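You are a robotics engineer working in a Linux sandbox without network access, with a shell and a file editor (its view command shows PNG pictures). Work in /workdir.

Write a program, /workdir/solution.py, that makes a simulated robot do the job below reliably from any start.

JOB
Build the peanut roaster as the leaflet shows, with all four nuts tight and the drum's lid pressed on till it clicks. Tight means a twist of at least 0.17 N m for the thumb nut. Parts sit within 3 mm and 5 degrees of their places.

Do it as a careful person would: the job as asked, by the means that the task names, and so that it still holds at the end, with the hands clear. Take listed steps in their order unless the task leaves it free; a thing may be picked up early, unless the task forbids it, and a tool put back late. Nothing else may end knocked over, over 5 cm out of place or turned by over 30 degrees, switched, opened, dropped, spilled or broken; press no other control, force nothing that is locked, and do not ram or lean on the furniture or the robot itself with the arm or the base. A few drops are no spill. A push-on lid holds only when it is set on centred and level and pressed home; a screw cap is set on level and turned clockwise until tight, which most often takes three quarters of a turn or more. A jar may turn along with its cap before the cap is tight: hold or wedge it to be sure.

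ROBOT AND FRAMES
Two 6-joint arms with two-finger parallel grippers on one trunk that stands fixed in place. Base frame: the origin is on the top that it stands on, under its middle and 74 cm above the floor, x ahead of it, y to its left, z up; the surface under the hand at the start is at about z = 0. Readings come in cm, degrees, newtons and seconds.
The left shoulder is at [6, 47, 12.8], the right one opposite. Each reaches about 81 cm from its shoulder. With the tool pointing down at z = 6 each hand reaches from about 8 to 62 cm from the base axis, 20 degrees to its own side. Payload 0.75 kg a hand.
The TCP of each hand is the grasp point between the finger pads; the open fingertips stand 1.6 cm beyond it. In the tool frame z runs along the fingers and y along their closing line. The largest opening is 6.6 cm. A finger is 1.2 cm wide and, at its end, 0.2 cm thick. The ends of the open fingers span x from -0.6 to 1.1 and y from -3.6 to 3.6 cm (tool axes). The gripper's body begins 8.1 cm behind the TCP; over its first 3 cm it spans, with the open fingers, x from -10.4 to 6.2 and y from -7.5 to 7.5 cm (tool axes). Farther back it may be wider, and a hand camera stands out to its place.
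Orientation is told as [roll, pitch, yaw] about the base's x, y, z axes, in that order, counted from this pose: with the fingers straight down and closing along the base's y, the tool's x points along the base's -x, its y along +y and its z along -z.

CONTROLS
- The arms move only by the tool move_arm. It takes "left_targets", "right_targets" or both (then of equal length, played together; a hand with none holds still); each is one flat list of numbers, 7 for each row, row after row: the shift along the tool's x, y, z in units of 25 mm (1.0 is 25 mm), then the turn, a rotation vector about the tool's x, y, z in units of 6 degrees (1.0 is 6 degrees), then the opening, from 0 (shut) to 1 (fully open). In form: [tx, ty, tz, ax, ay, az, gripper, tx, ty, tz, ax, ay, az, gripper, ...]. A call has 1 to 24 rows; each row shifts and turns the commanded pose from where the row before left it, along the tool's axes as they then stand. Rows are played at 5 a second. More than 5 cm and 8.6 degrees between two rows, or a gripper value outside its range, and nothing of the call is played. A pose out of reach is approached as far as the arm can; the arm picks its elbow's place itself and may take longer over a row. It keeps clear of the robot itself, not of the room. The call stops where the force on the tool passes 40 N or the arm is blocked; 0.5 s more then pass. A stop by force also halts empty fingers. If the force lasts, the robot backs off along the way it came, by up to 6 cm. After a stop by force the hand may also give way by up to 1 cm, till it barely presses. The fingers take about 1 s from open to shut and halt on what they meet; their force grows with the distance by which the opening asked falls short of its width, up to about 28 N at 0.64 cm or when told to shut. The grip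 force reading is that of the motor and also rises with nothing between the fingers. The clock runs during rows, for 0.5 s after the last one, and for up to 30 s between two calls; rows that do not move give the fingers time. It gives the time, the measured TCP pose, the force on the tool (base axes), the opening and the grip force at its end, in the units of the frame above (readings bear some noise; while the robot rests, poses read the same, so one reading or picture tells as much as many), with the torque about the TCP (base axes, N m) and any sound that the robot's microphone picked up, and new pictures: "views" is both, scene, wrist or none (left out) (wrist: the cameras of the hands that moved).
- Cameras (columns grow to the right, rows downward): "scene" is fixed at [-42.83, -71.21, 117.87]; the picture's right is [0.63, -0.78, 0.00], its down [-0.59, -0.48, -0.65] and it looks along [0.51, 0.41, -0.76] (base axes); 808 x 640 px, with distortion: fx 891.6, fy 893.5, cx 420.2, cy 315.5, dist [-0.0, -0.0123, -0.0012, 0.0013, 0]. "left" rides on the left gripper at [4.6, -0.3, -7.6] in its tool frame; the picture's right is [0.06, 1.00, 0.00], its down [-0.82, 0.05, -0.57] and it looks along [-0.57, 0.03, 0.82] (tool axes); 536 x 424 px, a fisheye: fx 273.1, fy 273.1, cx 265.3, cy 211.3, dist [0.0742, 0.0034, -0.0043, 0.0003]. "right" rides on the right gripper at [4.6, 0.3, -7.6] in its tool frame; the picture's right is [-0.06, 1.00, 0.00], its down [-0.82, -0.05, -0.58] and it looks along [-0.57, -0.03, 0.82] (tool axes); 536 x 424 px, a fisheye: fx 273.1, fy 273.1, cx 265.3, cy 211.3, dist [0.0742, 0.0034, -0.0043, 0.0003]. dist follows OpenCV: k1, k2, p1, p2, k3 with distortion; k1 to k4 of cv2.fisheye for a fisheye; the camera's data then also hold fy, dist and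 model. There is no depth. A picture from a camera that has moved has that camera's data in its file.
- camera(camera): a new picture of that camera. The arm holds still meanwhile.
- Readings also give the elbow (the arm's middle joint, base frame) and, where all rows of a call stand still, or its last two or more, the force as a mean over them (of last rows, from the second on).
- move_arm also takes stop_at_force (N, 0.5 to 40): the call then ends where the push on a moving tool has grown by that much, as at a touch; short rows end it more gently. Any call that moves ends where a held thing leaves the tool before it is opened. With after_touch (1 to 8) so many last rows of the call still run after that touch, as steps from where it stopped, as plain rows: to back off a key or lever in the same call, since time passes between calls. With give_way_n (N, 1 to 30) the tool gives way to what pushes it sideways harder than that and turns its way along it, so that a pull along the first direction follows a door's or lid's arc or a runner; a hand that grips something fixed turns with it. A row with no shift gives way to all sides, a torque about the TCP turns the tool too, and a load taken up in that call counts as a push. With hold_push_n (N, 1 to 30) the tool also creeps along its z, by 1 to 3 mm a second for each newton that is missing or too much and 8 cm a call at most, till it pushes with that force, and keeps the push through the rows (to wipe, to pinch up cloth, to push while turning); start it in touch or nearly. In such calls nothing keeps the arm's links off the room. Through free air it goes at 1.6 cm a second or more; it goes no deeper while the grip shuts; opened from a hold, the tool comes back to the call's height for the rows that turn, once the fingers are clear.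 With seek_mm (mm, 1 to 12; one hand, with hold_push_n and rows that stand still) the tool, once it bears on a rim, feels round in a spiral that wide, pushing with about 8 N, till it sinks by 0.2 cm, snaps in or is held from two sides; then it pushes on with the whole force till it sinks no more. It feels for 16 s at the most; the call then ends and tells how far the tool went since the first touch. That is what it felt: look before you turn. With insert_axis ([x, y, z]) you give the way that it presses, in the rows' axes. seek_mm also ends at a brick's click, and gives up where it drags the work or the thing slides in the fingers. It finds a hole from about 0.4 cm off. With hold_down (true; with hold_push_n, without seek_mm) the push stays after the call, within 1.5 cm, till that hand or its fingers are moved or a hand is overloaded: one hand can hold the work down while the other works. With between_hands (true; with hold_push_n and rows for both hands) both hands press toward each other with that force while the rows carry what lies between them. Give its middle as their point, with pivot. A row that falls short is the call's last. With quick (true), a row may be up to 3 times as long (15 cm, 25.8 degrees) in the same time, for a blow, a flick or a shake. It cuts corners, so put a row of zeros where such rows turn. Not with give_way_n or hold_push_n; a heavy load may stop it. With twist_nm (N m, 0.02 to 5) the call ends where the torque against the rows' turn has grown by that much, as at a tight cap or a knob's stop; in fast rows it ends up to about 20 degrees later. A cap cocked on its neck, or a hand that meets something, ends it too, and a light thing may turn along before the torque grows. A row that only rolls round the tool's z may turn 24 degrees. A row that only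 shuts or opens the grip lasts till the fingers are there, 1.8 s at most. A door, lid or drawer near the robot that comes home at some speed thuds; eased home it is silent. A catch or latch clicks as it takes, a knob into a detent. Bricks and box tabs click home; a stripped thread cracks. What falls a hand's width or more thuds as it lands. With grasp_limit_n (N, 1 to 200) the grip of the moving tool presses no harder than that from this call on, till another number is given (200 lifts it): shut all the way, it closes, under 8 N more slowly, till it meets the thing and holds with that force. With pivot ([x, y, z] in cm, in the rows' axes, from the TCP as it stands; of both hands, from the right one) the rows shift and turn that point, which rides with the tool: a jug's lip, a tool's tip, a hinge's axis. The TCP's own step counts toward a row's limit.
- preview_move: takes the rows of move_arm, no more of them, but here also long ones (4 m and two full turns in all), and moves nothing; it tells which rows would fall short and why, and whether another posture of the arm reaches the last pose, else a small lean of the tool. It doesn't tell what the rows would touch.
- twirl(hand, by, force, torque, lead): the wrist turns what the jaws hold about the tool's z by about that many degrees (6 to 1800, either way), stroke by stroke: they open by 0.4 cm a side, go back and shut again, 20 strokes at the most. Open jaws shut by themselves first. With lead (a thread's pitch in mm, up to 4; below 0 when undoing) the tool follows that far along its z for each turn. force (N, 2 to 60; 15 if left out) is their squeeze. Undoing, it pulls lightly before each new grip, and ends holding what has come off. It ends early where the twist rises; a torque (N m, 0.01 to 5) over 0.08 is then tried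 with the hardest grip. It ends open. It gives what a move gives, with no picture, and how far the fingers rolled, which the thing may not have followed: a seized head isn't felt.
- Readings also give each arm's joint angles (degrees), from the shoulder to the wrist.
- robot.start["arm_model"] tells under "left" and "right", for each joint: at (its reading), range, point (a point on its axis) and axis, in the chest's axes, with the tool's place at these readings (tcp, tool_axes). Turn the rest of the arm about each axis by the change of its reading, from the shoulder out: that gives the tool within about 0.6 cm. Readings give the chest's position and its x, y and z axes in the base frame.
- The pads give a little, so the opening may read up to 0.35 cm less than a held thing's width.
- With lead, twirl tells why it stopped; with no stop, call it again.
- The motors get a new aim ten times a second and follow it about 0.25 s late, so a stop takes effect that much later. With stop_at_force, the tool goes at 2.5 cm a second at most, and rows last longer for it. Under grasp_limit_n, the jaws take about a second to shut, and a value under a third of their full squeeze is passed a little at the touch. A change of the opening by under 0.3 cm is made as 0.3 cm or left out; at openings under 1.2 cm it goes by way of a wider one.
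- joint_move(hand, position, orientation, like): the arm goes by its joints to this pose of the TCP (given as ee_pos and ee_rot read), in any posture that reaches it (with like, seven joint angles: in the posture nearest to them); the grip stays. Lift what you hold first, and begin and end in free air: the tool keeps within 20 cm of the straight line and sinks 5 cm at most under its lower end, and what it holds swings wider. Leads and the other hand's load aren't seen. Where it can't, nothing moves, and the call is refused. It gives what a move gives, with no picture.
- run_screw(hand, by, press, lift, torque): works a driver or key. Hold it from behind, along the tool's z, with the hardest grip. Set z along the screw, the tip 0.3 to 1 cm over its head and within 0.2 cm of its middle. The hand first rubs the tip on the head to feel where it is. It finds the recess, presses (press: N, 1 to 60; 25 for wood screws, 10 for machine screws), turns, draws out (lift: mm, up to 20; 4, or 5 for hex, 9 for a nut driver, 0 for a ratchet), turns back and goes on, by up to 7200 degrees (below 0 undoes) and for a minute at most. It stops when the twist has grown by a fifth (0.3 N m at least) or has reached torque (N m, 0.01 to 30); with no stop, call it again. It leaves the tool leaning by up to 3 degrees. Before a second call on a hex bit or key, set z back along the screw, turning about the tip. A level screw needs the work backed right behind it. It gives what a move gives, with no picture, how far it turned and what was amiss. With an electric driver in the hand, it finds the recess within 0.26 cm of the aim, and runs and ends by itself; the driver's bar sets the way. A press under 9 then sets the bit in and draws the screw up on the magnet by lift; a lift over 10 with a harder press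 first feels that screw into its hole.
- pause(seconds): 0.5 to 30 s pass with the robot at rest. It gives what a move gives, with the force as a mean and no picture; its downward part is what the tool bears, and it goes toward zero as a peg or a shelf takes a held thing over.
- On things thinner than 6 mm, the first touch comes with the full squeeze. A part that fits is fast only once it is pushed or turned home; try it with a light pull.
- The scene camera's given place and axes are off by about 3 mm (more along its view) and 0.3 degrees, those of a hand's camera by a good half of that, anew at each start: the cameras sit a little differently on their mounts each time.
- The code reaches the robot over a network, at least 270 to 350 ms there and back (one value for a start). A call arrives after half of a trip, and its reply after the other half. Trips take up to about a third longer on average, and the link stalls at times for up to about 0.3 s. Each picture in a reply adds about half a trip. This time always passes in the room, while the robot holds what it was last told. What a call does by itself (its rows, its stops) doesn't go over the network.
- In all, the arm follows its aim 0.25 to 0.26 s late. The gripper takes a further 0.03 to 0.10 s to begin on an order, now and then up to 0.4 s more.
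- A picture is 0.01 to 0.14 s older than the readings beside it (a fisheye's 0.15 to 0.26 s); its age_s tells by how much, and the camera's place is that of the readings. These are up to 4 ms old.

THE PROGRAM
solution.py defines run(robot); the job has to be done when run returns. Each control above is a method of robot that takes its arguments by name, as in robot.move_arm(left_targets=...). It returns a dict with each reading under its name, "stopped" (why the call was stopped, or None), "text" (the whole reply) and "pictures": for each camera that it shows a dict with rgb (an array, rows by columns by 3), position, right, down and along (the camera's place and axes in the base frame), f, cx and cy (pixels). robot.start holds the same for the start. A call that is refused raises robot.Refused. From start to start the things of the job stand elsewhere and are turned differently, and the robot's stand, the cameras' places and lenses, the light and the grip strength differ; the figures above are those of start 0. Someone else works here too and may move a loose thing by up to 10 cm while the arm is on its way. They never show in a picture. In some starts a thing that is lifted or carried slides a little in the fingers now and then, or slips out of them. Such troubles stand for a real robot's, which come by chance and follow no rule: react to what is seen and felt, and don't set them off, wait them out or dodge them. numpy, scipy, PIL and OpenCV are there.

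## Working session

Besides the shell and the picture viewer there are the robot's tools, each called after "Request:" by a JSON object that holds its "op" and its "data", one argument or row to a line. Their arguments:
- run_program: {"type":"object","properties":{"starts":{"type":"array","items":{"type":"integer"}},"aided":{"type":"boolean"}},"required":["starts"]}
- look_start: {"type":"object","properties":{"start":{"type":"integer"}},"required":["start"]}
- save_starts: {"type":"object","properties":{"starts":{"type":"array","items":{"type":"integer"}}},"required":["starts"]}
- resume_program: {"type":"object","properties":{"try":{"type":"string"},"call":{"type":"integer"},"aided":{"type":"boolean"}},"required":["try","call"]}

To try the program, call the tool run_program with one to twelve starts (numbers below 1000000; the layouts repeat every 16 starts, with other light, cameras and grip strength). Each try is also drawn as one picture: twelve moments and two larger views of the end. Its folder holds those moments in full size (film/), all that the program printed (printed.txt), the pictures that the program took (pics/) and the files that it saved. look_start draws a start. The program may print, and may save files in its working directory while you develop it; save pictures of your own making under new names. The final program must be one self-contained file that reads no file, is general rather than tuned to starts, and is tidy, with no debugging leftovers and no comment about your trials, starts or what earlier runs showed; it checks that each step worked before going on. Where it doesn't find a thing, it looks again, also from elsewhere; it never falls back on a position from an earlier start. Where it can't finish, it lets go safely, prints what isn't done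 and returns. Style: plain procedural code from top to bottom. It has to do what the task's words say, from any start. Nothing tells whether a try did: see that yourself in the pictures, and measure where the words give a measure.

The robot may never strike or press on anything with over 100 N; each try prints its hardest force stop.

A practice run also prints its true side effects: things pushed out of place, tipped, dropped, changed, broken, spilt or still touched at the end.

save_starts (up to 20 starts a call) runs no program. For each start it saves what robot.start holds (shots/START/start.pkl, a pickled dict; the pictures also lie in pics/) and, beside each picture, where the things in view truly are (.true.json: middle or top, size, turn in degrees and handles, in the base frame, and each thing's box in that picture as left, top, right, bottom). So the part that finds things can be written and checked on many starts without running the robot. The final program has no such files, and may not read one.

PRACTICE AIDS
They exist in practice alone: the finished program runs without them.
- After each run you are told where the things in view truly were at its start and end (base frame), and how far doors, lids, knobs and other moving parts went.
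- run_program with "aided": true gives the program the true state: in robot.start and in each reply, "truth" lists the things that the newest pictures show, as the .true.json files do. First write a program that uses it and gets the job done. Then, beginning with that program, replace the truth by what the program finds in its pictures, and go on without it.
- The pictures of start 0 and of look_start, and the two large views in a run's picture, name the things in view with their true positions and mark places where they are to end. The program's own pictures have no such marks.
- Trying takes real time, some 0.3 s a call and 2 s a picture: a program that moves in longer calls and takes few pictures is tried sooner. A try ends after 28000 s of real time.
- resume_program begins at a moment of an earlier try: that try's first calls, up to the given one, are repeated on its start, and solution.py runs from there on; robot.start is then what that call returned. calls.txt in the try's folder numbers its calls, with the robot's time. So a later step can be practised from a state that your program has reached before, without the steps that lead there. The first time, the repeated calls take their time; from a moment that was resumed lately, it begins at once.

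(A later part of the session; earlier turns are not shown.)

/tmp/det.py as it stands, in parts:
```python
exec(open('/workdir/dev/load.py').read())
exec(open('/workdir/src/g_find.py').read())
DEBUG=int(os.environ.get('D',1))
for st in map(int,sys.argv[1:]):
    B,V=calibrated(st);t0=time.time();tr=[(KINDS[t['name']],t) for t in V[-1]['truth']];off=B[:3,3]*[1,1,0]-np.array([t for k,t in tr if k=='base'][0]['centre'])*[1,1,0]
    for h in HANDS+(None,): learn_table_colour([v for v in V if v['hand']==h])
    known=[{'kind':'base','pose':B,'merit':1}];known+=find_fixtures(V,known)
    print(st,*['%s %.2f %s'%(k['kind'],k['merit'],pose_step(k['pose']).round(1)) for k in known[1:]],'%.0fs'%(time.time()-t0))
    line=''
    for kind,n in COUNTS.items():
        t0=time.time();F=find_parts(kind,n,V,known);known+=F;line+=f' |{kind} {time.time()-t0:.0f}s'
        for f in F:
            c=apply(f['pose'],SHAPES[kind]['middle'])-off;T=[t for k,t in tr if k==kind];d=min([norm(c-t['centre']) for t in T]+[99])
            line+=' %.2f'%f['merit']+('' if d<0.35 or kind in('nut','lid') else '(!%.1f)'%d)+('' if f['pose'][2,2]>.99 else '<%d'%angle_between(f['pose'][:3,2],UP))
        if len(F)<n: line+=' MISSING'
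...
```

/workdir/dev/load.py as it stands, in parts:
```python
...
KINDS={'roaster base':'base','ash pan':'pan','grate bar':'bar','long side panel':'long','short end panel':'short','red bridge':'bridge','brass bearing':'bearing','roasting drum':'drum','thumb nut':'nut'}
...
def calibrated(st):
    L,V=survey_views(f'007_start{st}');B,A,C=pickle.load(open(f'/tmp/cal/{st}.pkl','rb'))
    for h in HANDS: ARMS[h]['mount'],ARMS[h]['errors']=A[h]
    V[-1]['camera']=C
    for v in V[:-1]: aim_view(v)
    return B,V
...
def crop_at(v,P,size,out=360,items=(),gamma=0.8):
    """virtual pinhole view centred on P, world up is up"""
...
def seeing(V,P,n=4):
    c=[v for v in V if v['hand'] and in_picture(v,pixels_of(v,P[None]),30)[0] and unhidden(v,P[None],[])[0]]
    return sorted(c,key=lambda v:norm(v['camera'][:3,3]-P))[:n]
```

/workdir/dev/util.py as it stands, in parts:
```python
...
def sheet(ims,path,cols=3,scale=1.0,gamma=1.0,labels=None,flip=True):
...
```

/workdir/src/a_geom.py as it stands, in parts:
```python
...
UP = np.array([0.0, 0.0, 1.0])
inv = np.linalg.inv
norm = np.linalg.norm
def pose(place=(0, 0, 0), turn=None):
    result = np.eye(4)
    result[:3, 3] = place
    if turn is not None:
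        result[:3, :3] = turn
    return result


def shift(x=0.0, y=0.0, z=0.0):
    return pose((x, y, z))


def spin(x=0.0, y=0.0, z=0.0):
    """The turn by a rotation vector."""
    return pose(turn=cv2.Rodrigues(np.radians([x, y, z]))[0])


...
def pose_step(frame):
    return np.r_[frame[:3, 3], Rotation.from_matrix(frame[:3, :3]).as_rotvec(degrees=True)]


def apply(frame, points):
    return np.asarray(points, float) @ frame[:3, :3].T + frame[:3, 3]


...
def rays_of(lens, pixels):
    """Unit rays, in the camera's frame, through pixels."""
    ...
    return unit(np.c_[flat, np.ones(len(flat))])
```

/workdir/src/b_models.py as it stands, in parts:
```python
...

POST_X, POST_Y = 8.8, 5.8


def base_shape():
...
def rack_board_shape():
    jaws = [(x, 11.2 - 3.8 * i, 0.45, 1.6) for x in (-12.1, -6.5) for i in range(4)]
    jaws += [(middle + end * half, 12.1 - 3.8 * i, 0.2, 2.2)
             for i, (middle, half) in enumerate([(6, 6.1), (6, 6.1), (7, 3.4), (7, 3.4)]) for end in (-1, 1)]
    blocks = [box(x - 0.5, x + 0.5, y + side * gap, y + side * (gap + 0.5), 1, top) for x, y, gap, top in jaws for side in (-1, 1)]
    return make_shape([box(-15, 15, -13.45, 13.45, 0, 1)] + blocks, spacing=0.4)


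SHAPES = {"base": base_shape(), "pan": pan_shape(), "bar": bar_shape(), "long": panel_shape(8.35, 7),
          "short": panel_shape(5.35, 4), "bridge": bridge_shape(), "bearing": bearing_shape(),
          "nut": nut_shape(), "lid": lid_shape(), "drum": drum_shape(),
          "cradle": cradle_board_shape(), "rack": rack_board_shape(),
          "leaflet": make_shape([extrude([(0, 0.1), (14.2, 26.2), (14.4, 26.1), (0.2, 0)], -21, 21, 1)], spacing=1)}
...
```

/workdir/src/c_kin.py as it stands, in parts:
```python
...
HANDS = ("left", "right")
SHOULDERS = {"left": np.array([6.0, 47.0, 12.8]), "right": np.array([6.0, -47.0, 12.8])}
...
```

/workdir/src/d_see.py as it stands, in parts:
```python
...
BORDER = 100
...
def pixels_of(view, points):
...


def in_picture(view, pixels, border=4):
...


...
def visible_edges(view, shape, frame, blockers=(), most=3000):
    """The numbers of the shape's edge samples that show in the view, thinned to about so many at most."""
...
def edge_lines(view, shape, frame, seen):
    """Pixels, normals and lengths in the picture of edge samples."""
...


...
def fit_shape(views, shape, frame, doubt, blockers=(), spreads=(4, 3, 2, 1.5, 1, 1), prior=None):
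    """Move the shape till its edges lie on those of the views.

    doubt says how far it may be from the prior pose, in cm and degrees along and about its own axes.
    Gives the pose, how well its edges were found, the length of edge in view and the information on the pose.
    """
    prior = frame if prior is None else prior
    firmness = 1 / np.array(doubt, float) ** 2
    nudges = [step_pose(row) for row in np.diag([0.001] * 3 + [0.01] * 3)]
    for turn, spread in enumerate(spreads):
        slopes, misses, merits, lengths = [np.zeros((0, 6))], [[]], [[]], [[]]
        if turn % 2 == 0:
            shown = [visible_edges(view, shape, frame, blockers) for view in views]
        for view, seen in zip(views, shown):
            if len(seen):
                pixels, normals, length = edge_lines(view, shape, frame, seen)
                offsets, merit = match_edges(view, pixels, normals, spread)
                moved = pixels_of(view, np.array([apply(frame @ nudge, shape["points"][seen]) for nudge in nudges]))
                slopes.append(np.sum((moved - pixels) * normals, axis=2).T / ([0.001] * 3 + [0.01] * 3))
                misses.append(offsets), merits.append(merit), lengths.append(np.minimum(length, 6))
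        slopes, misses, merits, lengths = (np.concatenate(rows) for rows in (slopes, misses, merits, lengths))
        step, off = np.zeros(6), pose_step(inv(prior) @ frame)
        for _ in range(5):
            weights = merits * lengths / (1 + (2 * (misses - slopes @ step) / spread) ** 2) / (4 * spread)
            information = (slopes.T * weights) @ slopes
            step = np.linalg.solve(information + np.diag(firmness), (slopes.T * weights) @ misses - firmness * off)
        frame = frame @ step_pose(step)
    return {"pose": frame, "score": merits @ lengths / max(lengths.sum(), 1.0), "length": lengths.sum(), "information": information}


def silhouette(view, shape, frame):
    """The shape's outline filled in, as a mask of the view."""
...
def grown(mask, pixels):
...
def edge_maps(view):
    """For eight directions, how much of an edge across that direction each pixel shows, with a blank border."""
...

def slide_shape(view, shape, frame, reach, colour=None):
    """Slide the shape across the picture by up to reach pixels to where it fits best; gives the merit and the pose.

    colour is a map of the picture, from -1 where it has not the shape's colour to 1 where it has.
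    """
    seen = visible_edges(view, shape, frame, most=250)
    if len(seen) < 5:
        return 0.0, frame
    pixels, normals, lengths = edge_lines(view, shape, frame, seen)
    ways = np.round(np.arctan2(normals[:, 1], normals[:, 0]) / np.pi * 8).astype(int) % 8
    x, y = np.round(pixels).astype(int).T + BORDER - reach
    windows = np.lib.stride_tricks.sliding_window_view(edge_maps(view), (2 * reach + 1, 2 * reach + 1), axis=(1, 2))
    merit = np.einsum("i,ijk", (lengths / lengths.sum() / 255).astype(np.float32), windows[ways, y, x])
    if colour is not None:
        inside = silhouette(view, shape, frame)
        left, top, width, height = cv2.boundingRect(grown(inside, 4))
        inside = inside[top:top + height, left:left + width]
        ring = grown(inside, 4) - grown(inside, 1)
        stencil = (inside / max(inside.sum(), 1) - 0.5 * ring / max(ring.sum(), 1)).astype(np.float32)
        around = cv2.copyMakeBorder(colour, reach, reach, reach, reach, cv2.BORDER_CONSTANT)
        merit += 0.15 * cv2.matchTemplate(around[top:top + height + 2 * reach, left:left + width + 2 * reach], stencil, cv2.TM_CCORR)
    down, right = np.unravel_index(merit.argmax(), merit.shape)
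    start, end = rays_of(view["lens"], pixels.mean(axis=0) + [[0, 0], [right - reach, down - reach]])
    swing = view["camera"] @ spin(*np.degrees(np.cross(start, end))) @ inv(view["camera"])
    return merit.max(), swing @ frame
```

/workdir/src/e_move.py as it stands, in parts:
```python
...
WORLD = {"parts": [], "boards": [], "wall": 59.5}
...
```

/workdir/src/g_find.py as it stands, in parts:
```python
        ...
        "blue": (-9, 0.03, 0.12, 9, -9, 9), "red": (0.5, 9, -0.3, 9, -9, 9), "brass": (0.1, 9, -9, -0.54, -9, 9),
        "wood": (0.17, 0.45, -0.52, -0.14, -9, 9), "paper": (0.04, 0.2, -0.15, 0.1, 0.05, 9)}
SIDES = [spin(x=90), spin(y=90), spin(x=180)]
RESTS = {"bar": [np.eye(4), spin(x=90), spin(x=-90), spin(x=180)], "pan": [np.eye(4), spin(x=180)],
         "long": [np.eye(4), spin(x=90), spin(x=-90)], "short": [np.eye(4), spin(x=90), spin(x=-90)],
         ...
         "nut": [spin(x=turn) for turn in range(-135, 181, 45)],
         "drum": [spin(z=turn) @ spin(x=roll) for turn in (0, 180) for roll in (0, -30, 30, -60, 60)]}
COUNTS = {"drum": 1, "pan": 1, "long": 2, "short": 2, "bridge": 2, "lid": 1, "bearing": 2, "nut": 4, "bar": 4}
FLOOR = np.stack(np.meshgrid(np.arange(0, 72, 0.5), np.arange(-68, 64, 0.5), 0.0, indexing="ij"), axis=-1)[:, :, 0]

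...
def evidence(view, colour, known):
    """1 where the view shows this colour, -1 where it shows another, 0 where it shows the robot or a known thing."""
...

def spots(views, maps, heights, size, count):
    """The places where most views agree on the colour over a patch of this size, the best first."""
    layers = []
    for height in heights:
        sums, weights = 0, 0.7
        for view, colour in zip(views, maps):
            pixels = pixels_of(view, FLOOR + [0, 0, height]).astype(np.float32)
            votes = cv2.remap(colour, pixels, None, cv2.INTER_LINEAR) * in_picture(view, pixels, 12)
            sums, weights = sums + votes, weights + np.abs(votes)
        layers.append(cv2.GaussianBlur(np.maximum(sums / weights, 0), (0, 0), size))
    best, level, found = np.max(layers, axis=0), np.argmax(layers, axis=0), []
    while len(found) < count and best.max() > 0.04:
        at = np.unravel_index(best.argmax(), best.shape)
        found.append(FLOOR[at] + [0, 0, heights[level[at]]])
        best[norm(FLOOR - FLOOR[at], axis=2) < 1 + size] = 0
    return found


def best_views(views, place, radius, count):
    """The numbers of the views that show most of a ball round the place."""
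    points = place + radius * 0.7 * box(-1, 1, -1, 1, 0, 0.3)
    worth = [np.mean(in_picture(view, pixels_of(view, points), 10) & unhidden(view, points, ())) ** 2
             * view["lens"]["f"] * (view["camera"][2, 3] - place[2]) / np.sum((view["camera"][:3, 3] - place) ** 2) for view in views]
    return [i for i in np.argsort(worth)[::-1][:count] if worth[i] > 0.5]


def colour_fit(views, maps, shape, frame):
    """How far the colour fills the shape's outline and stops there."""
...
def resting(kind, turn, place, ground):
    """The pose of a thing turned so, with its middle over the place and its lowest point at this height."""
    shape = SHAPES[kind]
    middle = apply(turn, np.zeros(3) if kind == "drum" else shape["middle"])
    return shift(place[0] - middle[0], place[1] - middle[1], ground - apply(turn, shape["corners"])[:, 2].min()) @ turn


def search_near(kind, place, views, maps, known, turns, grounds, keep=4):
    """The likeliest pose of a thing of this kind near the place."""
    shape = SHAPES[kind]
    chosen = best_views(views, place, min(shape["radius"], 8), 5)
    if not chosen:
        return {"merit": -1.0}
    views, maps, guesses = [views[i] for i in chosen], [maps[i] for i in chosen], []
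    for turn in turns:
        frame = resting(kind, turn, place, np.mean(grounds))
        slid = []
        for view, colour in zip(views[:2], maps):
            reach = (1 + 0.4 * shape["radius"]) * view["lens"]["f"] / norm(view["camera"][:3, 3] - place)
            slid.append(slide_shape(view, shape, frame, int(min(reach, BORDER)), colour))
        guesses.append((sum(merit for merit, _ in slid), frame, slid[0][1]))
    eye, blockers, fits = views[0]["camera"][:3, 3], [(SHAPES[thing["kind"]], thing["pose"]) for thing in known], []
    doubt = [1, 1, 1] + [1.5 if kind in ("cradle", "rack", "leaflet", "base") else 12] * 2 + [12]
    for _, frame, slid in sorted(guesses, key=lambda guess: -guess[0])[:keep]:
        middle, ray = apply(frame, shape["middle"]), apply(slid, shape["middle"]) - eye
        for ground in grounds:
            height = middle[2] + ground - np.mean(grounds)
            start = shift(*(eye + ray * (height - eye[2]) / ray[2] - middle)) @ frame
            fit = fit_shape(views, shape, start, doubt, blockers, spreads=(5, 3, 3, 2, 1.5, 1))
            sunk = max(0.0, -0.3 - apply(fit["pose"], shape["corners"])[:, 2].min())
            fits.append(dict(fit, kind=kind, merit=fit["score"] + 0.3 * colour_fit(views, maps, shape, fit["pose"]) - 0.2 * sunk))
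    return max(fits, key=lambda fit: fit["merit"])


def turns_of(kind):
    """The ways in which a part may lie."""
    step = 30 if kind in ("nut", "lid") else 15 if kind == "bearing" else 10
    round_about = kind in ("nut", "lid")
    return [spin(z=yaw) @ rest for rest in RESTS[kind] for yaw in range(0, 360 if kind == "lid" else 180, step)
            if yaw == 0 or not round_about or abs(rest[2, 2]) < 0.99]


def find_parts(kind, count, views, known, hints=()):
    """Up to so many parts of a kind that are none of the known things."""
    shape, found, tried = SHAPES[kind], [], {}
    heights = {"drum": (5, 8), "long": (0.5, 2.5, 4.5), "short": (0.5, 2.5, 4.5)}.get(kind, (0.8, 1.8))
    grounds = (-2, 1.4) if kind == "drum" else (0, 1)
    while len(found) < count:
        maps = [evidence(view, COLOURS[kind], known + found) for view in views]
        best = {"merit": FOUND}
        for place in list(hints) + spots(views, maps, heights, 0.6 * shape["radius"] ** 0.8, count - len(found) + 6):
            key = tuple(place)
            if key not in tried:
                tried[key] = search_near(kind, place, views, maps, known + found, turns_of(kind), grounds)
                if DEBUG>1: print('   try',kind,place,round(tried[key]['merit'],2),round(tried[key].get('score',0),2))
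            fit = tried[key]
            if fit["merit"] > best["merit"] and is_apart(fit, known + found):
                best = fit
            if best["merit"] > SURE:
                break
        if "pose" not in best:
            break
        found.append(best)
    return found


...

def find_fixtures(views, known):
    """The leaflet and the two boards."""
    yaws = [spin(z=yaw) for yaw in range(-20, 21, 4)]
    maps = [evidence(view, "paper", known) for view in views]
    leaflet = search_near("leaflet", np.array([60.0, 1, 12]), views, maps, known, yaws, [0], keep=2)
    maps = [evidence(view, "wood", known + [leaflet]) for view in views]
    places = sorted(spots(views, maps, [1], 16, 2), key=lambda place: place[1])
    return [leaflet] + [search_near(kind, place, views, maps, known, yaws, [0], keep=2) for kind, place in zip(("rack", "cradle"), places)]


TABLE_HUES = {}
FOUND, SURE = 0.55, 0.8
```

```bash
cd /workdir && python3 - <<'EOF'
s=open('src/g_find.py').read()
s=s.replace('''"paper": (0.04, 0.2, -0.15, 0.1, 0.05, 9)}''','''"paper": (0.04, 0.2, -0.15, 0.1, 0.05, 9),
        "table": (-0.1, 0.04, -0.08, 0.06, -0.9, 9)}''')
a=s.index('def spots');b=s.index('def best_views')
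s=s[:a]+'''def agreement(views, maps, height):
    """For each place over the floor plan, how far the views agree that it has the colour."""
    sums, weights = 0, 0.7
    for view, colour in zip(views, maps):
        pixels = pixels_of(view, FLOOR + [0, 0, height]).astype(np.float32)
        votes = cv2.remap(colour, pixels, None, cv2.INTER_LINEAR) * in_picture(view, pixels, 12)
        sums, weights = sums + votes, weights + np.abs(votes)
    return sums / weights


def find_table_edge(views):
    """How far to the left the table goes."""
    table = agreement(views, [evidence(view, "table", []) for view in views], 0)[30:-10].mean(axis=0)
    return FLOOR[0, np.argmax(np.cumsum(table + 0.3 * (FLOOR[0, :, 1] < 50) * 4)), 1]


def spots(views, maps, heights, size, count):
    """The places on the table where a patch of about this size has the colour, the best first."""
    usable = (FLOOR[..., 1] < WORLD["edge"]) & (np.min([norm(FLOOR - SHOULDERS[hand], axis=2) for hand in HANDS], axis=0) < 70)
    layers = [np.maximum(agreement(views, maps, height), 0) * usable for height in heights]
    layers = [cv2.GaussianBlur(layer, (0, 0), size) - 0.7 * cv2.GaussianBlur(layer, (0, 0), 2.5 * size) for layer in layers]
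    best, level, found = np.max(layers, axis=0), np.argmax(layers, axis=0), []
    while len(found) < count and best.max() > 0.03:
        at = np.unravel_index(best.argmax(), best.shape)
        found.append(FLOOR[at] + [0, 0, heights[level[at]]])
        best[norm(FLOOR - FLOOR[at], axis=2) < 1 + 1.5 * size] = 0
    return found


'''+s[b:]
s=s.replace("np.cumsum(table + 0.3 * (FLOOR[0, :, 1] < 50) * 4)","np.cumsum(np.where(FLOOR[0, :, 1] < 50, 1, table))")
s=s.replace("np.arange(-68, 64, 0.5)","np.arange(-68, 68, 0.5)")
s=s.replace("spots(views, maps, [1], 16, 2)","spots(views, maps, [1], 14, 2)")
s=s.replace("FOUND, SURE = 0.55, 0.8","FOUND, SURE = 0.58, 0.78")
open('src/g_find.py','w').write(s)
s=open('/tmp/det.py').read()
s=s.replace("    known=[{'kind'","    WORLD['edge']=find_table_edge(V);known=[{'kind'").replace("print(st,*","print(st,WORLD['edge'],*")
open('/tmp/det.py','w').write(s)
EOF
export OMP_NUM_THREADS=1 OPENBLAS_NUM_THREADS=1; python3 /tmp/det.py 0 1 2 3 4 5 > /tmp/o1 2>&1 & python3 /tmp/det.py 6 7 8 9 10 11 > /tmp/o2 2>&1; wait; cat /tmp/o1 /tmp/o2
```

```text
0 57.5 leaflet 0.69 [53.9 -0.9  0.1  0.1  1.4  1.1] rack 0.65 [ 35.4 -34.7   0.   -0.    0.2   0.1] cradle 0.75 [35.3 26.8 -0.1 -0.  -0.   0.1] 5s
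 |drum 17s MISSING |pan 2s 0.93<174 |long 11s 0.78 0.69 |short 8s 0.66 0.72 |bridge 3s 0.94 0.96 |lid 5s 0.83 |bearing 4s 0.88 0.86 |nut 3s 0.87 0.87 0.92 0.82 |bar 7s 0.87 0.96 0.81 0.92
1 62.5 leaflet 0.55 [53.7  2.9  0.1 -0.2  1.7  0.6] rack 0.66 [ 35.7 -29.7  -0.    0.3   0.1  -0.2] cradle 0.73 [35.9 31.9 -0.   0.  -0.  -0.2] 5s
 |drum 22s MISSING |pan 2s 0.86(!0.4)<175 |long 10s 0.68 0.62 |short 8s 0.72 0.64(!57.1)<14 |bridge 3s 0.87 0.87 |lid 2s 0.79 |bearing 8s 0.76 0.68 |nut 3s 0.78 0.78 0.82 0.78 |bar 7s 0.94<98 0.90<11 0.91 0.88
2 62.5 leaflet 0.89 [52.9  5.2  0.7 -0.   2.3 -2.3] rack 0.65 [ 35.6 -29.7  -0.    0.2  -0.    0. ] cradle 0.51 [34.8 31.9 -0.1 -0.3  0.6 -0.2] 5s
 |drum 21s 0.75 |pan 1s 0.93(!0.5)<177 |long 10s 0.76 0.74 |short 7s 0.80 MISSING |bridge 5s 0.79(!30.3)<92 0.90 |lid 5s 0.91<14 |bearing 8s 0.81 0.75 |nut 3s 0.84 0.84 0.90 0.88 |bar 8s 0.99 0.81(!29.8)<91 0.64(!7.9) 0.58(!52.5)<127
3 57.5 leaflet 0.86 [52.8 -2.4  0.7 -0.   2.5 -0.4] rack 0.65 [ 35.9 -34.8  -0.    0.    0.3  -0.4] cradle 0.67 [36.2 26.7 -0.3 -0.4  0.8 -0.3] 5s
 |drum 16s MISSING |pan 1s 0.85(!0.5)<177 |long 15s 0.76 0.73 |short 10s 0.71 0.77 |bridge 3s 0.94 0.89(!0.4) |lid 5s 0.75 |bearing 8s 0.75 0.64<11 |nut 3s 0.80 0.76<48 0.76 0.75 |bar 10s 0.89 0.86<84 0.88 0.63(!55.3)<13
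4 63.0 leaflet 0.75 [53.8  0.7  0.2  0.   0.2 -1. ] rack 0.69 [ 36.  -29.5  -0.    0.5   0.2  -0.1] cradle 0.34 [35.1 31.  -0.2  0.7 -0.2 -5.9] 6s
 |drum 22s 0.67 |pan 2s 0.97<176 |long 12s 0.68 MISSING |short 7s 0.82 MISSING |bridge 3s 0.93 0.94 |lid 6s 0.81 |bearing 4s 0.78 0.81 |nut 3s 0.87 0.83 0.82 0.91 |bar 8s 1.01<11 0.99 0.90 0.77(!32.5)<107
5 63.0 leaflet 0.66 [54.8  0.1 -0.1  0.1  1.7  2. ] rack 0.47 [ 35.  -29.7   0.1   0.   -0.8   2.5] cradle 0.53 [35.8 33.   0.1  0.9  0.1 -2.2] 5s
 |drum 22s MISSING |pan 1s 0.94<178 |long 13s 0.70 MISSING |short 7s 0.73 MISSING |bridge 3s 0.87 0.91 |lid 4s 0.79 |bearing 8s 0.76 0.74 |nut 3s 0.79 0.79 0.78 0.80 |bar 9s 0.88 0.87 0.93 MISSING
6 62.5 leaflet 0.70 [53.7  3.2  0.3  0.7  2.7  0.2] rack 0.70 [ 35.9 -29.7   0.    0.   -0.   -0.2] cradle 0.51 [36.1 30.9 -0.2 -0.2  0.  -0.3] 5s
 |drum 19s MISSING |pan 1s 0.81 |long 13s 0.68 0.72 |short 8s 0.76 MISSING |bridge 3s 0.86 0.85 |lid 3s 0.81 |bearing 8s 0.83 0.74 |nut 3s 0.80<36 0.86 0.82 0.77 |bar 10s 0.82 0.87 0.73(!48.3) MISSING
7 62.5 leaflet 0.70 [53.7  3.   0.6  1.1 -0.4  1. ] rack 0.66 [ 33.2 -31.2   0.    0.2  -0.  -12.1] cradle 0.44 [36.2 26.4 -0.1 -0.   0.   0.1] 5s
 |drum 20s MISSING |pan 1s 0.98<178 |long 9s 0.78 0.61(!0.8) |short 8s 0.76(!0.4) 0.74 |bridge 3s 0.86 0.90 |lid 2s 0.88<16 |bearing 3s 0.84 0.81 |nut 3s 0.87 0.89 0.93 0.80 |bar 9s 1.01<92 0.96 0.91 0.88
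8 63.0 leaflet 0.79 [53.1  3.   0.3  0.1  1.   0.2] rack 0.37 [ 35.4 -28.3  -0.2  -0.7   0.4   1. ] cradle 0.42 [35.2 31.1  0.3 -0.6  1.  -0.4] 5s
 |drum 21s MISSING |pan 1s 1.00<177 |long 13s 0.78(!0.6) 0.70 |short 9s 0.72(!62.9)<94 0.74(!47.5) |bridge 4s 0.91 0.77 |lid 1s 0.87 |bearing 4s 0.90 0.93<89 |nut 3s 0.88 0.86 0.89<10 0.89 |bar 8s 0.92<94 0.90 0.90 0.63(!6.0)<91
9 63.0 leaflet 0.43 [53.8  3.3 -0.3  1.2  1.2  2.3] rack 0.61 [ 34.5 -33.5  -0.    0.2   0.2  -9. ] cradle 0.51 [36.6 32.1 -0.1 -0.1 -0.1  1. ] 5s
 |drum 17s MISSING |pan 1s 0.94<179 |long 12s 0.71 0.67 |short 8s 0.75 0.74(!38.7) |bridge 3s 0.79 0.85 |lid 5s 0.80<13 |bearing 3s 0.81 0.79 |nut 3s 0.83<44 0.84 0.84 0.85 |bar 9s 0.85 0.82<9 0.79 0.80
10 62.5 leaflet 0.69 [53.3  3.3  0.2  0.2  3.4  0.4] rack 0.65 [ 36.2 -29.7  -0.    0.1   0.1  -0.4] cradle 0.68 [36.4 32.  -0.1 -0.2  0.1 -0.7] 5s
 |drum 22s MISSING |pan 1s 0.98(!0.4)<177 |long 11s 0.75 0.65(!0.4) |short 7s 0.65 MISSING |bridge 6s 0.88(!0.4) 0.78(!0.4) |lid 5s 0.77 |bearing 8s 0.76 0.70 |nut 3s 0.83 0.80 0.75 0.70<57 |bar 9s 0.94<13 0.95 0.95<11 0.73(!21.0)<85
11 57.5 leaflet 0.94 [53.4 -2.2  0.5 -0.2  2.5  0.6] rack 0.68 [ 35.9 -34.5  -0.    0.1   0.3  -0.1] cradle 0.81 [36.1 27.9 -0.1 -0.1  0.   1.1] 5s
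 |drum 19s MISSING |pan 2s 0.98(!0.5)<176 |long 14s 0.77 0.78 |short 8s 0.73 0.72 |bridge 3s 0.83 0.91 |lid 5s 0.85 |bearing 8s 0.88 0.73 |nut 3s 0.87 0.86 0.88 0.79<88 |bar 9s 0.93 0.88<11 0.70(!22.9)<93 0.58(!29.6)
```

```bash
cd /workdir && python3 - <<'EOF'
s=open('src/d_see.py').read()
a=s.index('def slide_shape')
s=s[:a]+'''def slide_merits(view, shape, frame, reach, colour=None, blockers=()):
    """How well the shape fits when slid across the picture by up to reach pixels, and how much of it shows.

    colour is a map of the picture, from -1 where it has not the shape's colour to 1 where it has.
    """
    seen = visible_edges(view, shape, frame, blockers, most=200)
    if len(seen) < 5:
        return np.zeros((2 * reach + 1, 2 * reach + 1), np.float32), 1e-6
    pixels, normals, lengths = edge_lines(view, shape, frame, seen)
    ways = np.round(np.arctan2(normals[:, 1], normals[:, 0]) / np.pi * 8).astype(int) % 8
    x, y = np.round(pixels).astype(int).T + BORDER - reach
    windows = np.lib.stride_tricks.sliding_window_view(edge_maps(view), (2 * reach + 1, 2 * reach + 1), axis=(1, 2))
    merits = np.einsum("i,ijk", (lengths / lengths.sum() / 255).astype(np.float32), windows[ways, y, x])
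    if colour is not None:
        inside = silhouette(view, shape, frame)
        left, top, width, height = np.add(cv2.boundingRect(inside), [BORDER - 4, BORDER - 4, 8, 8])
        inside = np.pad(inside, BORDER)[top:top + height, left:left + width]
        ring = grown(inside, 4) - grown(inside, 1)
        stencil = (inside / max(inside.sum(), 1) - 0.5 * ring / max(ring.sum(), 1)).astype(np.float32)
        around = cv2.getRectSubPix(colour, (width + 2 * reach, height + 2 * reach), (left + width / 2 - 0.5 - BORDER, top + height / 2 - 0.5 - BORDER))
        merits += 0.1 * cv2.matchTemplate(around, stencil, cv2.TM_CCORR)
    return merits, lengths.mean() * len(seen)


def slide_shape(view, shape, frame, reach, colour=None):
    """Slide the shape across one picture to where it fits best; gives the merit and the pose."""
    merits, _ = slide_merits(view, shape, frame, reach, colour)
    down, right = np.unravel_index(merits.argmax(), merits.shape)
    start, end = rays_of(view["lens"], pixels_of(view, apply(frame, shape["middle"])) + [[0, 0], [right - reach, down - reach]])
    swing = view["camera"] @ spin(*np.degrees(np.cross(start, end))) @ inv(view["camera"])
    return merits.max(), swing @ frame


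def slide_jointly(views, maps, shape, frame, reach, rises, blockers=()):
    """Shift the shape by up to reach cm along the table, and by one of the rises, to where it fits all views best."""
    steps = np.arange(-reach, reach + 0.01, max(0.12, reach / 40))
    shifts = np.stack(np.meshgrid(steps, steps, rises, indexing="ij"), axis=-1).reshape(len(steps), -1, 3)
    total, weights = 0, 0
    for view, colour in zip(views, maps):
        centre, *nudged = pixels_of(view, apply(frame, shape["middle"]) + np.vstack([np.zeros(3), np.eye(3) * 0.1]))
        slides = shifts @ ((nudged - centre) * 10)
        span = int(min(np.abs(slides).max() + 1, BORDER))
        merits, length = slide_merits(view, shape, frame, span, colour, blockers)
        total = total + length ** 0.5 * cv2.remap(merits, (slides + span).astype(np.float32), None, cv2.INTER_LINEAR)
        weights += length ** 0.5
    return total.max() / weights, shift(*shifts[np.unravel_index(total.argmax(), total.shape)]) @ frame
'''
open('src/d_see.py','w').write(s)
s=open('src/g_find.py').read()
a=s.index('def search_near');b=s.index('def turns_of')
s=s[:a]+'''def blockers_near(things, place, reach):
    return [(SHAPES[thing["kind"]], thing["pose"]) for thing in things
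            if norm(apply(thing["pose"], SHAPES[thing["kind"]]["middle"]) - place) < reach + SHAPES[thing["kind"]]["radius"]]


def judge(kind, frame, views, maps, known, spreads=(3, 2, 2, 1.5, 1, 1)):
    """Fit a thing of this kind from a pose near its own, and tell how convincing that is."""
    shape = SHAPES[kind]
    doubt = [1, 1, 1] + [1 if kind in FIXTURES else 12] * 2 + [12]
    fit = fit_shape(views, shape, frame, doubt, blockers_near(known, frame[:3, 3], shape["radius"] + 8), spreads)
    sunk = max(0.0, -0.3 - apply(fit["pose"], shape["corners"])[:, 2].min())
    return dict(fit, kind=kind, merit=fit["score"] + 0.3 * colour_fit(views, maps, shape, fit["pose"]) - 0.2 * sunk)


def search_near(kind, place, views, maps, known, turns, grounds):
    """The likeliest pose of a thing of this kind near the place."""
    shape = SHAPES[kind]
    chosen = best_views(views, place, min(shape["radius"], 8), 6)
    if not chosen:
        return {"merit": -1.0}
    views, maps, rises = [views[i] for i in chosen], [maps[i] for i in chosen], np.array(grounds) - grounds[0]
    rough = [slide_jointly(views[:4], maps, shape, resting(kind, turn, place, grounds[0]), 1 + min(0.45 * shape["radius"], 4), rises)
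             for turn in turns]
    fine, twist = [], min(20 / shape["radius"], 5)
    for _, frame in sorted(rough, key=lambda found: -found[0])[:6]:
        middle = apply(frame, shape["middle"])
        turned = [shift(*middle) @ spin(z=yaw) @ shift(*-middle) @ frame for yaw in (-twist, 0, twist)]
        fine.append(max((slide_jointly(views, maps, shape, start, 1.3, (-0.5, 0, 0.5)) for start in turned), key=lambda found: found[0]))
    fits = [judge(kind, frame, views, maps, known) for _, frame in sorted(fine, key=lambda found: -found[0])[:3]]
    return max(fits, key=lambda fit: fit["merit"])


'''+s[b:]
s=s.replace('"pan": [np.eye(4), spin(x=180)]','"pan": [np.eye(4)]').replace("SIDES = [spin(x=90), spin(y=90), spin(x=180)]\n",'FIXTURES = ("base", "cradle", "rack", "leaflet")\n')
s=s.replace('''grounds = (-2, 1.4) if kind == "drum" else (0, 1)''','''grounds = (4.3, 5.3, 6.5, 7.8) if kind == "drum" else (0, 0.5, 1)''')
s=s.replace('''    """The pose of a thing turned so, with its middle over the place and its lowest point at this height."""
    shape = SHAPES[kind]
    middle = apply(turn, np.zeros(3) if kind == "drum" else shape["middle"])
    return shift(place[0] - middle[0], place[1] - middle[1], ground - apply(turn, shape["corners"])[:, 2].min()) @ turn''','''    """The pose of a thing turned so, with its middle over the place and its lowest point (the drum: its axis) at this height."""
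    corners = np.zeros((1, 3)) if kind == "drum" else apply(turn, SHAPES[kind]["corners"])
    x, y, _ = (corners.min(axis=0) + corners.max(axis=0)) / 2
    return shift(place[0] - x, place[1] - y, ground - corners[:, 2].min()) @ turn''')
s=s.replace(", keep=2)",")").replace("for roll in (0, -30, 30, -60, 60)","for roll in (0, -25, 25, -55, 55)")
open('src/g_find.py','w').write(s)
s=open('/tmp/det.py').read()
s=s.replace("tr=[(KINDS[t['name']],t) for t in V[-1]['truth']]","tr=[(KINDS[t['name']],t) for v in V for t in v['truth']]").replace("d<0.35","d<0.5").replace("'(!%.1f)'%d","'(!%.1f %.0f,%.0f)'%(d,c[0],c[1])")
open('/tmp/det.py','w').write(s)
EOF
export OMP_NUM_THREADS=1 OPENBLAS_NUM_THREADS=1; D=2 python3 /tmp/det.py 0 > /tmp/o1 2>&1 & python3 /tmp/det.py 5 > /tmp/o2 2>&1; wait; grep -v "try [lbns]" /tmp/o1; cat /tmp/o2
```

```text
0 57.5 leaflet 0.86 [53.2 -1.2  0.1  0.2 -0.   0.6] rack 0.45 [ 34.3 -34.8  -0.1  -0.1   0.9   0.1] cradle 0.72 [35.3 26.8 -0.1 -0.1 -0.   0.1] 8s
   try drum [31.5 44.   5. ] 0.29 0.24
   try drum [46. 29.  8.] 0.65 0.44
   try drum [ 71.5 -37.    8. ] 0.06 0.15
   try drum [71.5 38.   5. ] 0.25 0.07
   try drum [ 71.5 -62.5   8. ] 0.41 0.16
   try drum [71.5 52.5  5. ] 0.28 0.1
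   try drum [71.5 29.   5. ] 0.23 0.08
   try pan [32.5 49.5  0.8] 0.92 0.57
 |drum 21s 0.65(!6.2 47,33) |pan 1s 0.92 |long 11s 0.79 0.71 |short 11s 0.69 0.68 |bridge 3s 0.96 0.96 |lid 4s 0.84 |bearing 4s 0.88 0.85 |nut 3s 0.87 0.87 0.92 0.83 |bar 9s 0.86 0.96 0.80 0.91
5 63.0 leaflet 0.81 [54.4 -0.2  0.1  0.3  0.2  0.9] rack 0.42 [ 34.8 -30.    0.4   0.5  -2.2   1.2] cradle 0.71 [35.8 33.5 -0.   0.1 -0.  -2. ] 8s
 |drum 26s 0.67 |pan 1s 0.87 |long 15s 0.73 MISSING |short 8s 0.73 MISSING |bridge 3s 0.83 0.89 |lid 4s 0.80 |bearing 7s 0.78 0.73 |nut 3s 0.80 0.80 0.82 0.82 |bar 6s 0.88(!40.0 55,16)<125 0.92 0.87 0.91
```

```bash
cd /workdir && cat >> dev/load.py <<'EOF'
COL={'rack':(0,255,0),'cradle':(0,255,0),'leaflet':(0,255,0),'base':(0,255,0),'long':(255,255,0),'short':(0,255,255),'bar':(255,0,255),'drum':(255,0,0)}
def show(V,W,P,size,n=3,out=360):
    P=np.array(P,float);it=[(SHAPES[t['kind']],t['pose'],COL.get(t['kind'],(255,255,255))) for t in W if norm(t['pose'][:3,3]-P)<size]
    return [crop_at(v,P,size,out,it) for v in seeing(V,P,n)]
def world(st): return pickle.load(open(f'/tmp/cal/w{st}.pkl','rb'))
EOF
cat > /tmp/a.py <<'EOF'
exec(open('/workdir/dev/load.py').read())
B,V=calibrated(5);W=world(5)
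ims=show(V,W,(40,-24,3),30,4)+show(V,W,(52,15,2),22,2)
B,V=calibrated(0);W=world(0)
ims+=show(V,W,(46,30,8),32,2)
sheet(ims,'viz/o.png',cols=4,flip=False)
EOF
python3 /tmp/a.py
```

```text
(no output)
```

View /workdir/viz/o.png

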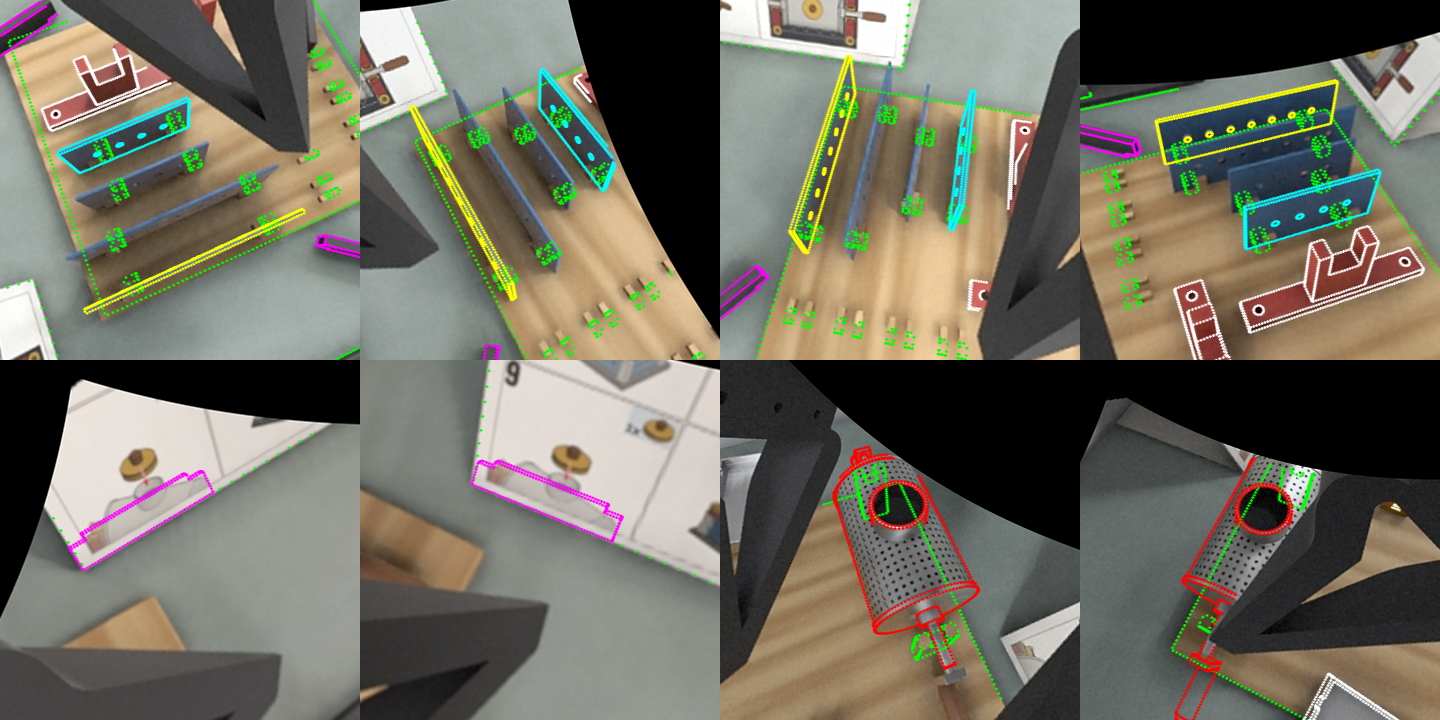

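```bash
cd /workdir && python3 - <<'EOF'
s=open('src/d_see.py').read()
s=s.replace("merits @ lengths / max(lengths.sum(), 1.0)","merits @ lengths / (lengths.sum() + 20)")
open('src/d_see.py','w').write(s)
s=open('src/g_find.py').read()
a=s.index('def find_fixtures');b=s.index('TABLE_HUES = {}')
s=s[:a]+'''def find_board(kind, side, views, known):
    """The wooden board on this side."""
    maps = [evidence(view, "wood", known) for view in views]
    wood = ((agreement(views, maps, 1) > -0.3) * (side * FLOOR[..., 1] > 0)).astype(np.float32)
    offsets, guesses = FLOOR[:101, :101] - FLOOR[50, 50], []
    for yaw in range(-45, 45):
        beyond = (np.abs(apply(spin(z=-yaw), offsets)) - SHAPES[kind]["corners"].max(axis=0))[..., :2].max(axis=2)
        merits = cv2.filter2D(wood, -1, (np.clip(-2 * beyond, -1, 1) * (np.abs(beyond) < 3)).astype(np.float32), borderType=cv2.BORDER_CONSTANT)
        guesses.append((merits.max(), pose(FLOOR[np.unravel_index(merits.argmax(), merits.shape)]) @ spin(z=yaw)))
    frame = max(guesses, key=lambda guess: guess[0])[1]
    chosen = best_views(views, frame[:3, 3], 10, 8)
    views, maps = [views[i] for i in chosen], [maps[i] for i in chosen]
    return judge(kind, slide_jointly(views, maps, SHAPES[kind], frame, 0.6, [0])[1], views, maps, known)


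def find_leaflet(views, known):
    maps = [evidence(view, "paper", known) for view in views]
    return search_near("leaflet", np.array([60.0, 1, 12]), views, maps, known, [spin(z=yaw) for yaw in range(-20, 21, 4)], [0])


def find_racked_panels(rack, views, known):
    """The panels that stand in the rack's slots."""
    panels = [{"kind": kind, "pose": rack["pose"] @ shift(x, y, 1)} for kind, x, y in RACK_SLOTS]
    for _ in range(2):
        for number, panel in enumerate(panels):
            others = known + panels[:number] + panels[number + 1:]
            near = [views[i] for i in best_views(views, panel["pose"][:3, 3] + 3 * UP, 6, 6)]
            maps = [evidence(view, "blue", others) for view in near]
            blockers = blockers_near(others, panel["pose"][:3, 3], 12)
            frame = slide_jointly(near, maps, SHAPES[panel["kind"]], panel["pose"], 0.6, [0], blockers)[1]
            panels[number] = judge(panel["kind"], frame, near, maps, others)
    return [panel for panel in panels if panel["merit"] > FOUND - 0.08]


'''+s[b:]
s=s.replace('''    doubt = [1, 1, 1] + [1 if kind in FIXTURES else 12] * 2 + [12]
''','''    doubt = [1, 1, 0.03, 0.1, 0.1, 5] if kind in FIXTURES else [1, 1, 1, 12, 12, 12]
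''')
s=s.replace('''    chosen = best_views(views, place, min(shape["radius"], 8), 6)''','''    chosen = best_views(views, place, min(shape["radius"], 8), 10 if kind == "drum" else 6)''')
s=s.replace('''    return max(fits, key=lambda fit: fit["merit"])


def turns''','''    best = max(fits, key=lambda fit: fit["merit"])
    if kind == "drum":
        best = max(best, judge(kind, best["pose"] @ spin(z=180), views, maps, known), key=lambda fit: fit["merit"])
    return best


def turns''')
s=s.replace('''"drum": [spin(z=turn) @ spin(x=roll) for turn in (0, 180) for roll in (0, -25, 25, -55, 55)]''','''"drum": [spin(x=roll) for roll in (0, -25, 25, -55, 55)]''')
s=s.replace('''            if best["merit"] > SURE:''','''            if best["merit"] > SURE - 0.15 * (kind == "drum"):''')
open('src/g_find.py','w').write(s)
s=open('src/b_models.py').read()
s=s.replace('''POST_X, POST_Y = 8.8, 5.8
''','''POST_X, POST_Y = 8.8, 5.8
RACK_SLOTS = (("long", 6, 12.1), ("long", 6, 8.3), ("short", 7, 4.5), ("short", 7, 0.7))
''')
s=s.replace('''    jaws += [(middle + end * half, 12.1 - 3.8 * i, 0.2, 2.2)
             for i, (middle, half) in enumerate([(6, 6.1), (6, 6.1), (7, 3.4), (7, 3.4)]) for end in (-1, 1)]''','''    jaws += [(x + end * {"long": 6.1, "short": 3.3}[kind], y, 0.2, 2.2) for kind, x, y in RACK_SLOTS for end in (-1, 1)]''')
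open('src/b_models.py','w').write(s)
s=open('/tmp/det.py').read()
s=s.replace("known+=find_fixtures(V,known)","known+=[find_leaflet(V,known)];known+=[find_board('rack',-1,V,known),find_board('cradle',1,V,known)];R=find_racked_panels(known[2],V,known)")
s=s.replace("F=find_parts(kind,n,V,known);","F=[r for r in R if r['kind']==kind];F+=find_parts(kind,n-len(F),V,known+F+[r for r in R if kind=='long' and r['kind']=='short']);")
s=s.replace("pose_step(k['pose']).round(1))","pose_step(k['pose']).round(1)[[0,1,5]])")
open('/tmp/det.py','w').write(s)
EOF
export OMP_NUM_THREADS=1 OPENBLAS_NUM_THREADS=1; python3 /tmp/det.py 0 1 2 3 4 5 > /tmp/o1 2>&1 & python3 /tmp/det.py 6 7 8 9 10 11 > /tmp/o2 2>&1; wait; cat /tmp/o1 /tmp/o2
```

```text
0 57.5 leaflet 0.84 [53.2 -1.2  0.6] rack 0.62 [ 35.4 -34.7   0.1] cradle 0.74 [35.3 26.8  0.1] 8s
 |drum 9s 0.71 |pan 1s 0.92 |long 0s 0.74 0.75 |short 0s 0.67 0.66 |bridge 3s 0.96 0.95 |lid 5s 0.83 |bearing 4s 0.87 0.85 |nut 3s 0.85 0.85 0.90 0.81 |bar 10s 0.86 0.95 0.90 0.79
1 62.5 leaflet 0.69 [53.5  2.8 -0.6] rack 0.63 [ 35.7 -29.7  -0.2] cradle 0.70 [35.9 31.9 -0.2] 8s
 |drum 9s 0.66 |pan 1s 0.84 |long 0s 0.72 0.59 |short 0s 0.65 0.69 |bridge 3s 0.85 0.87 |lid 4s 0.78 |bearing 7s 0.77 0.68 |nut 3s 0.81 0.76 0.76 0.75 |bar 9s 0.92<98 0.91<11 0.90 0.86
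2 62.5 leaflet 0.80 [53.1  5.1 -2.2] rack 0.66 [ 35.6 -29.7  -0. ] cradle 0.65 [35.6 31.8 -0.1] 8s
 |drum 5s 0.72 |pan 1s 0.91 |long 0s 0.73 0.72 |short 0s 0.67 0.73 |bridge 4s 0.95 0.79<92 |lid 4s 0.88<14 |bearing 7s 0.83 0.74 |nut 3s 0.82 0.83 0.88 0.86 |bar 12s 0.99 0.68(!31.4 54,-9)<100 0.62(!52.0 60,25)<111 MISSING
3 57.5 leaflet 0.80 [53.1 -2.3 -0.4] rack 0.61 [ 35.9 -34.8  -0.4] cradle 0.71 [36.3 26.7 -0.3] 8s
 |drum 9s 0.63 |pan 1s 0.79 |long 0s 0.77 0.74 |short 0s 0.75 0.74 |bridge 3s 0.93 0.89 |lid 4s 0.74 |bearing 7s 0.74 0.69<18 |nut 3s 0.79 0.75 0.74<48 0.74 |bar 11s 0.87<81 0.84 0.89 MISSING
4 63.0 leaflet 0.73 [53.9  0.7 -0.9] rack 0.66 [ 36.  -29.5  -0.2] cradle 0.67 [36.2 32.  -0.1] 8s
 |drum 5s 0.73 |pan 1s 0.91 |long 0s 0.60 0.63 |short 0s 0.71 0.80 |bridge 3s 0.89 0.91 |lid 4s 0.80 |bearing 4s 0.81 0.80 |nut 3s 0.82 0.80 0.81 0.89 |bar 10s 0.89<11 0.97 0.88 0.94
5 63.0 leaflet 0.79 [54.5 -0.2  0.9] rack 0.63 [ 35.6 -29.8   2. ] cradle 0.63 [35.8 33.5 -2. ] 8s
 |drum 5s 0.66 |pan 1s 0.86 |long 0s 0.73 0.57 |short 0s 0.57 0.72 |bridge 3s 0.89 0.90 |lid 4s 0.80 |bearing 7s 0.77 0.72 |nut 3s 0.79 0.78 0.80 0.80 |bar 11s 0.91 0.87 0.90 0.67(!39.9 55,16)<110
6 62.5 leaflet 0.84 [53.5  3.2 -1. ] rack 0.66 [ 35.9 -29.7  -0.2] cradle 0.72 [36.1 31.9 -0.3] 8s
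 |drum 16s 0.59 |pan 1s 0.79 |long 0s 0.69 0.60 |short 0s 0.65 0.71 |bridge 3s 0.87 0.88 |lid 3s 0.79 |bearing 7s 0.81 0.71 |nut 3s 0.84 0.78 0.78<143 0.75 |bar 10s 0.81 0.86 MISSING
7 62.5 leaflet 0.84 [53.1  3.  -0. ] rack 0.64 [ 33.2 -31.2 -12.2] cradle 0.75 [36.1 32.1 -0. ] 8s
 |drum 15s 0.58 |pan 1s 0.92 |long 0s 0.74 0.69 |short 0s 0.78 0.73 |bridge 3s 0.87 0.90 |lid 4s 0.68<9 |bearing 3s 0.83 0.79 |nut 3s 0.84 0.90 0.91 0.79 |bar 10s 1.01<92 0.94 0.90 0.84
8 63.0 leaflet 0.79 [53.2  3.   0.3] rack 0.63 [ 35.5 -28.8  -1.9] cradle 0.72 [36.1 32.   0.2] 8s
 |drum 9s 0.64<55 |pan 1s 0.92 |long 0s 0.80 0.72 |short 0s 0.58 0.69 |bridge 4s 0.91 0.77 |lid 1s 0.87 |bearing 4s 0.91 0.92<90 |nut 3s 0.87 0.85 0.86 0.86 |bar 9s 0.91 0.91<93 0.90 0.88
9 63.0 leaflet 0.62 [53.1  3.2  0.2] rack 0.57 [ 34.5 -33.5  -9. ] cradle 0.74 [36.  32.1  1.1] 8s
 |drum 11s 0.65<56 |pan 1s 0.90 |long 0s 0.76 0.67 |short 0s 0.70 0.74 |bridge 6s 0.83 0.77 |lid 5s 0.79<13 |bearing 3s 0.80 0.81 |nut 3s 0.82<43 0.82 0.82 0.83 |bar 11s 0.85 0.82<9 0.78 0.80
10 62.5 leaflet 0.79 [53.2  2.8 -0.3] rack 0.66 [ 36.2 -29.7  -0.4] cradle 0.72 [36.4 31.9 -0.3] 8s
 |drum 15s 0.60 |pan 1s 0.90 |long 0s 0.77 0.62 |short 0s 0.57 0.62 |bridge 4s 0.89 0.78 |lid 4s 0.76 |bearing 7s 0.77 0.70 |nut 3s 0.82 0.79 0.70 0.67<57 |bar 10s 0.94<13 0.93 0.92<11 0.71(!21.0 57,-34)<105
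11 57.5 leaflet 0.83 [53.6 -2.1  0.7] rack 0.59 [ 35.9 -34.5  -0.2] cradle 0.82 [36.1 28.   1.1] 8s
 |drum 5s 0.76<54 |pan 1s 0.93 |long 0s 0.80 0.72 |short 0s 0.75 0.70 |bridge 3s 0.82 0.90 |lid 4s 0.85 |bearing 7s 0.87 0.72 |nut 3s 0.85 0.85 0.86 0.77<89 |bar 10s 0.92 0.87<11 0.75(!14.9 55,-16)<107 0.74(!22.9 54,14)<97
```

```bash
cd /workdir && cat > /tmp/a.py <<'EOF'
exec(open('/workdir/dev/load.py').read())
ims=[]
for st in (2,3,5,6,10,11):
    B,V=calibrated(st);W=world(st);tr={tuple(t['centre']):t for v in V for t in v['truth'] if t['name']=='grate bar'}
    for c,t in tr.items():
        if min(norm(apply(w['pose'],[0,0,1])-c) for w in W if w['kind']=='bar')>1:
            print(st,t);ims+=show(V,W,c,18,1,280)
for st,k in ((6,'nut'),(10,'nut'),(2,'lid'),(7,'lid'),(3,'bearing'),(3,'nut'),(9,'lid')):
    B,V=calibrated(st);W=world(st)
    w=min([w for w in W if w['kind']==k],key=lambda w:w['pose'][2,2]);ims+=show(V,W,w['pose'][:3,3],9,1,280)
sheet(ims,'viz/o.png',cols=5,flip=False)
EOF
python3 /tmp/a.py
```

```text
2 {'name': 'grate bar', 'centre': [44.2, -39.0, 2.0], 'size': [10.0, 0.8, 2.0], 'yaw': 166.0, 'tilt': 0, 'foot_top_z': [1.0, 3.0]}
2 {'name': 'grate bar', 'centre': [33.4, -37.5, 2.0], 'size': [10.0, 0.8, 2.0], 'yaw': 97.0, 'tilt': 0, 'foot_top_z': [1.0, 3.0]}
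2 {'name': 'grate bar', 'centre': [22.2, -11.1, 1.0], 'size': [10.0, 0.8, 2.0], 'yaw': -164.0, 'tilt': 0, 'foot_top_z': [0.0, 2.0]}
3 {'name': 'grate bar', 'centre': [27.2, -40.2, 2.0], 'size': [10.0, 0.8, 2.0], 'yaw': 125.0, 'tilt': 0, 'foot_top_z': [1.0, 3.0]}
5 {'name': 'grate bar', 'centre': [21.7, -36.1, 2.1], 'size': [10.0, 0.8, 2.0], 'yaw': -113.0, 'tilt': 4, 'foot_top_z': [0.9, 3.2]}
6 {'name': 'grate bar', 'centre': [30.3, -37.5, 2.0], 'size': [10.0, 0.8, 2.0], 'yaw': 83.0, 'tilt': 0, 'foot_top_z': [1.0, 3.0]}
6 {'name': 'grate bar', 'centre': [26.7, -29.7, 2.0], 'size': [10.0, 0.8, 2.0], 'yaw': 0.0, 'tilt': 0, 'foot_top_z': [1.0, 3.0]}
10 {'name': 'grate bar', 'centre': [18.5, -6.7, 1.0], 'size': [10.0, 0.8, 2.0], 'yaw': -137.0, 'tilt': 0, 'foot_top_z': [0.0, 2.0]}
11 {'name': 'grate bar', 'centre': [43.5, -6.3, 1.0], 'size': [10.0, 0.8, 2.0], 'yaw': -88.0, 'tilt': 0, 'foot_top_z': [0.0, 2.0]}
11 {'name': 'grate bar', 'centre': [22.6, -40.8, 2.0], 'size': [10.0, 0.8, 2.0], 'yaw': 110.0, 'tilt': 0, 'foot_top_z': [1.0, 3.0]}
```

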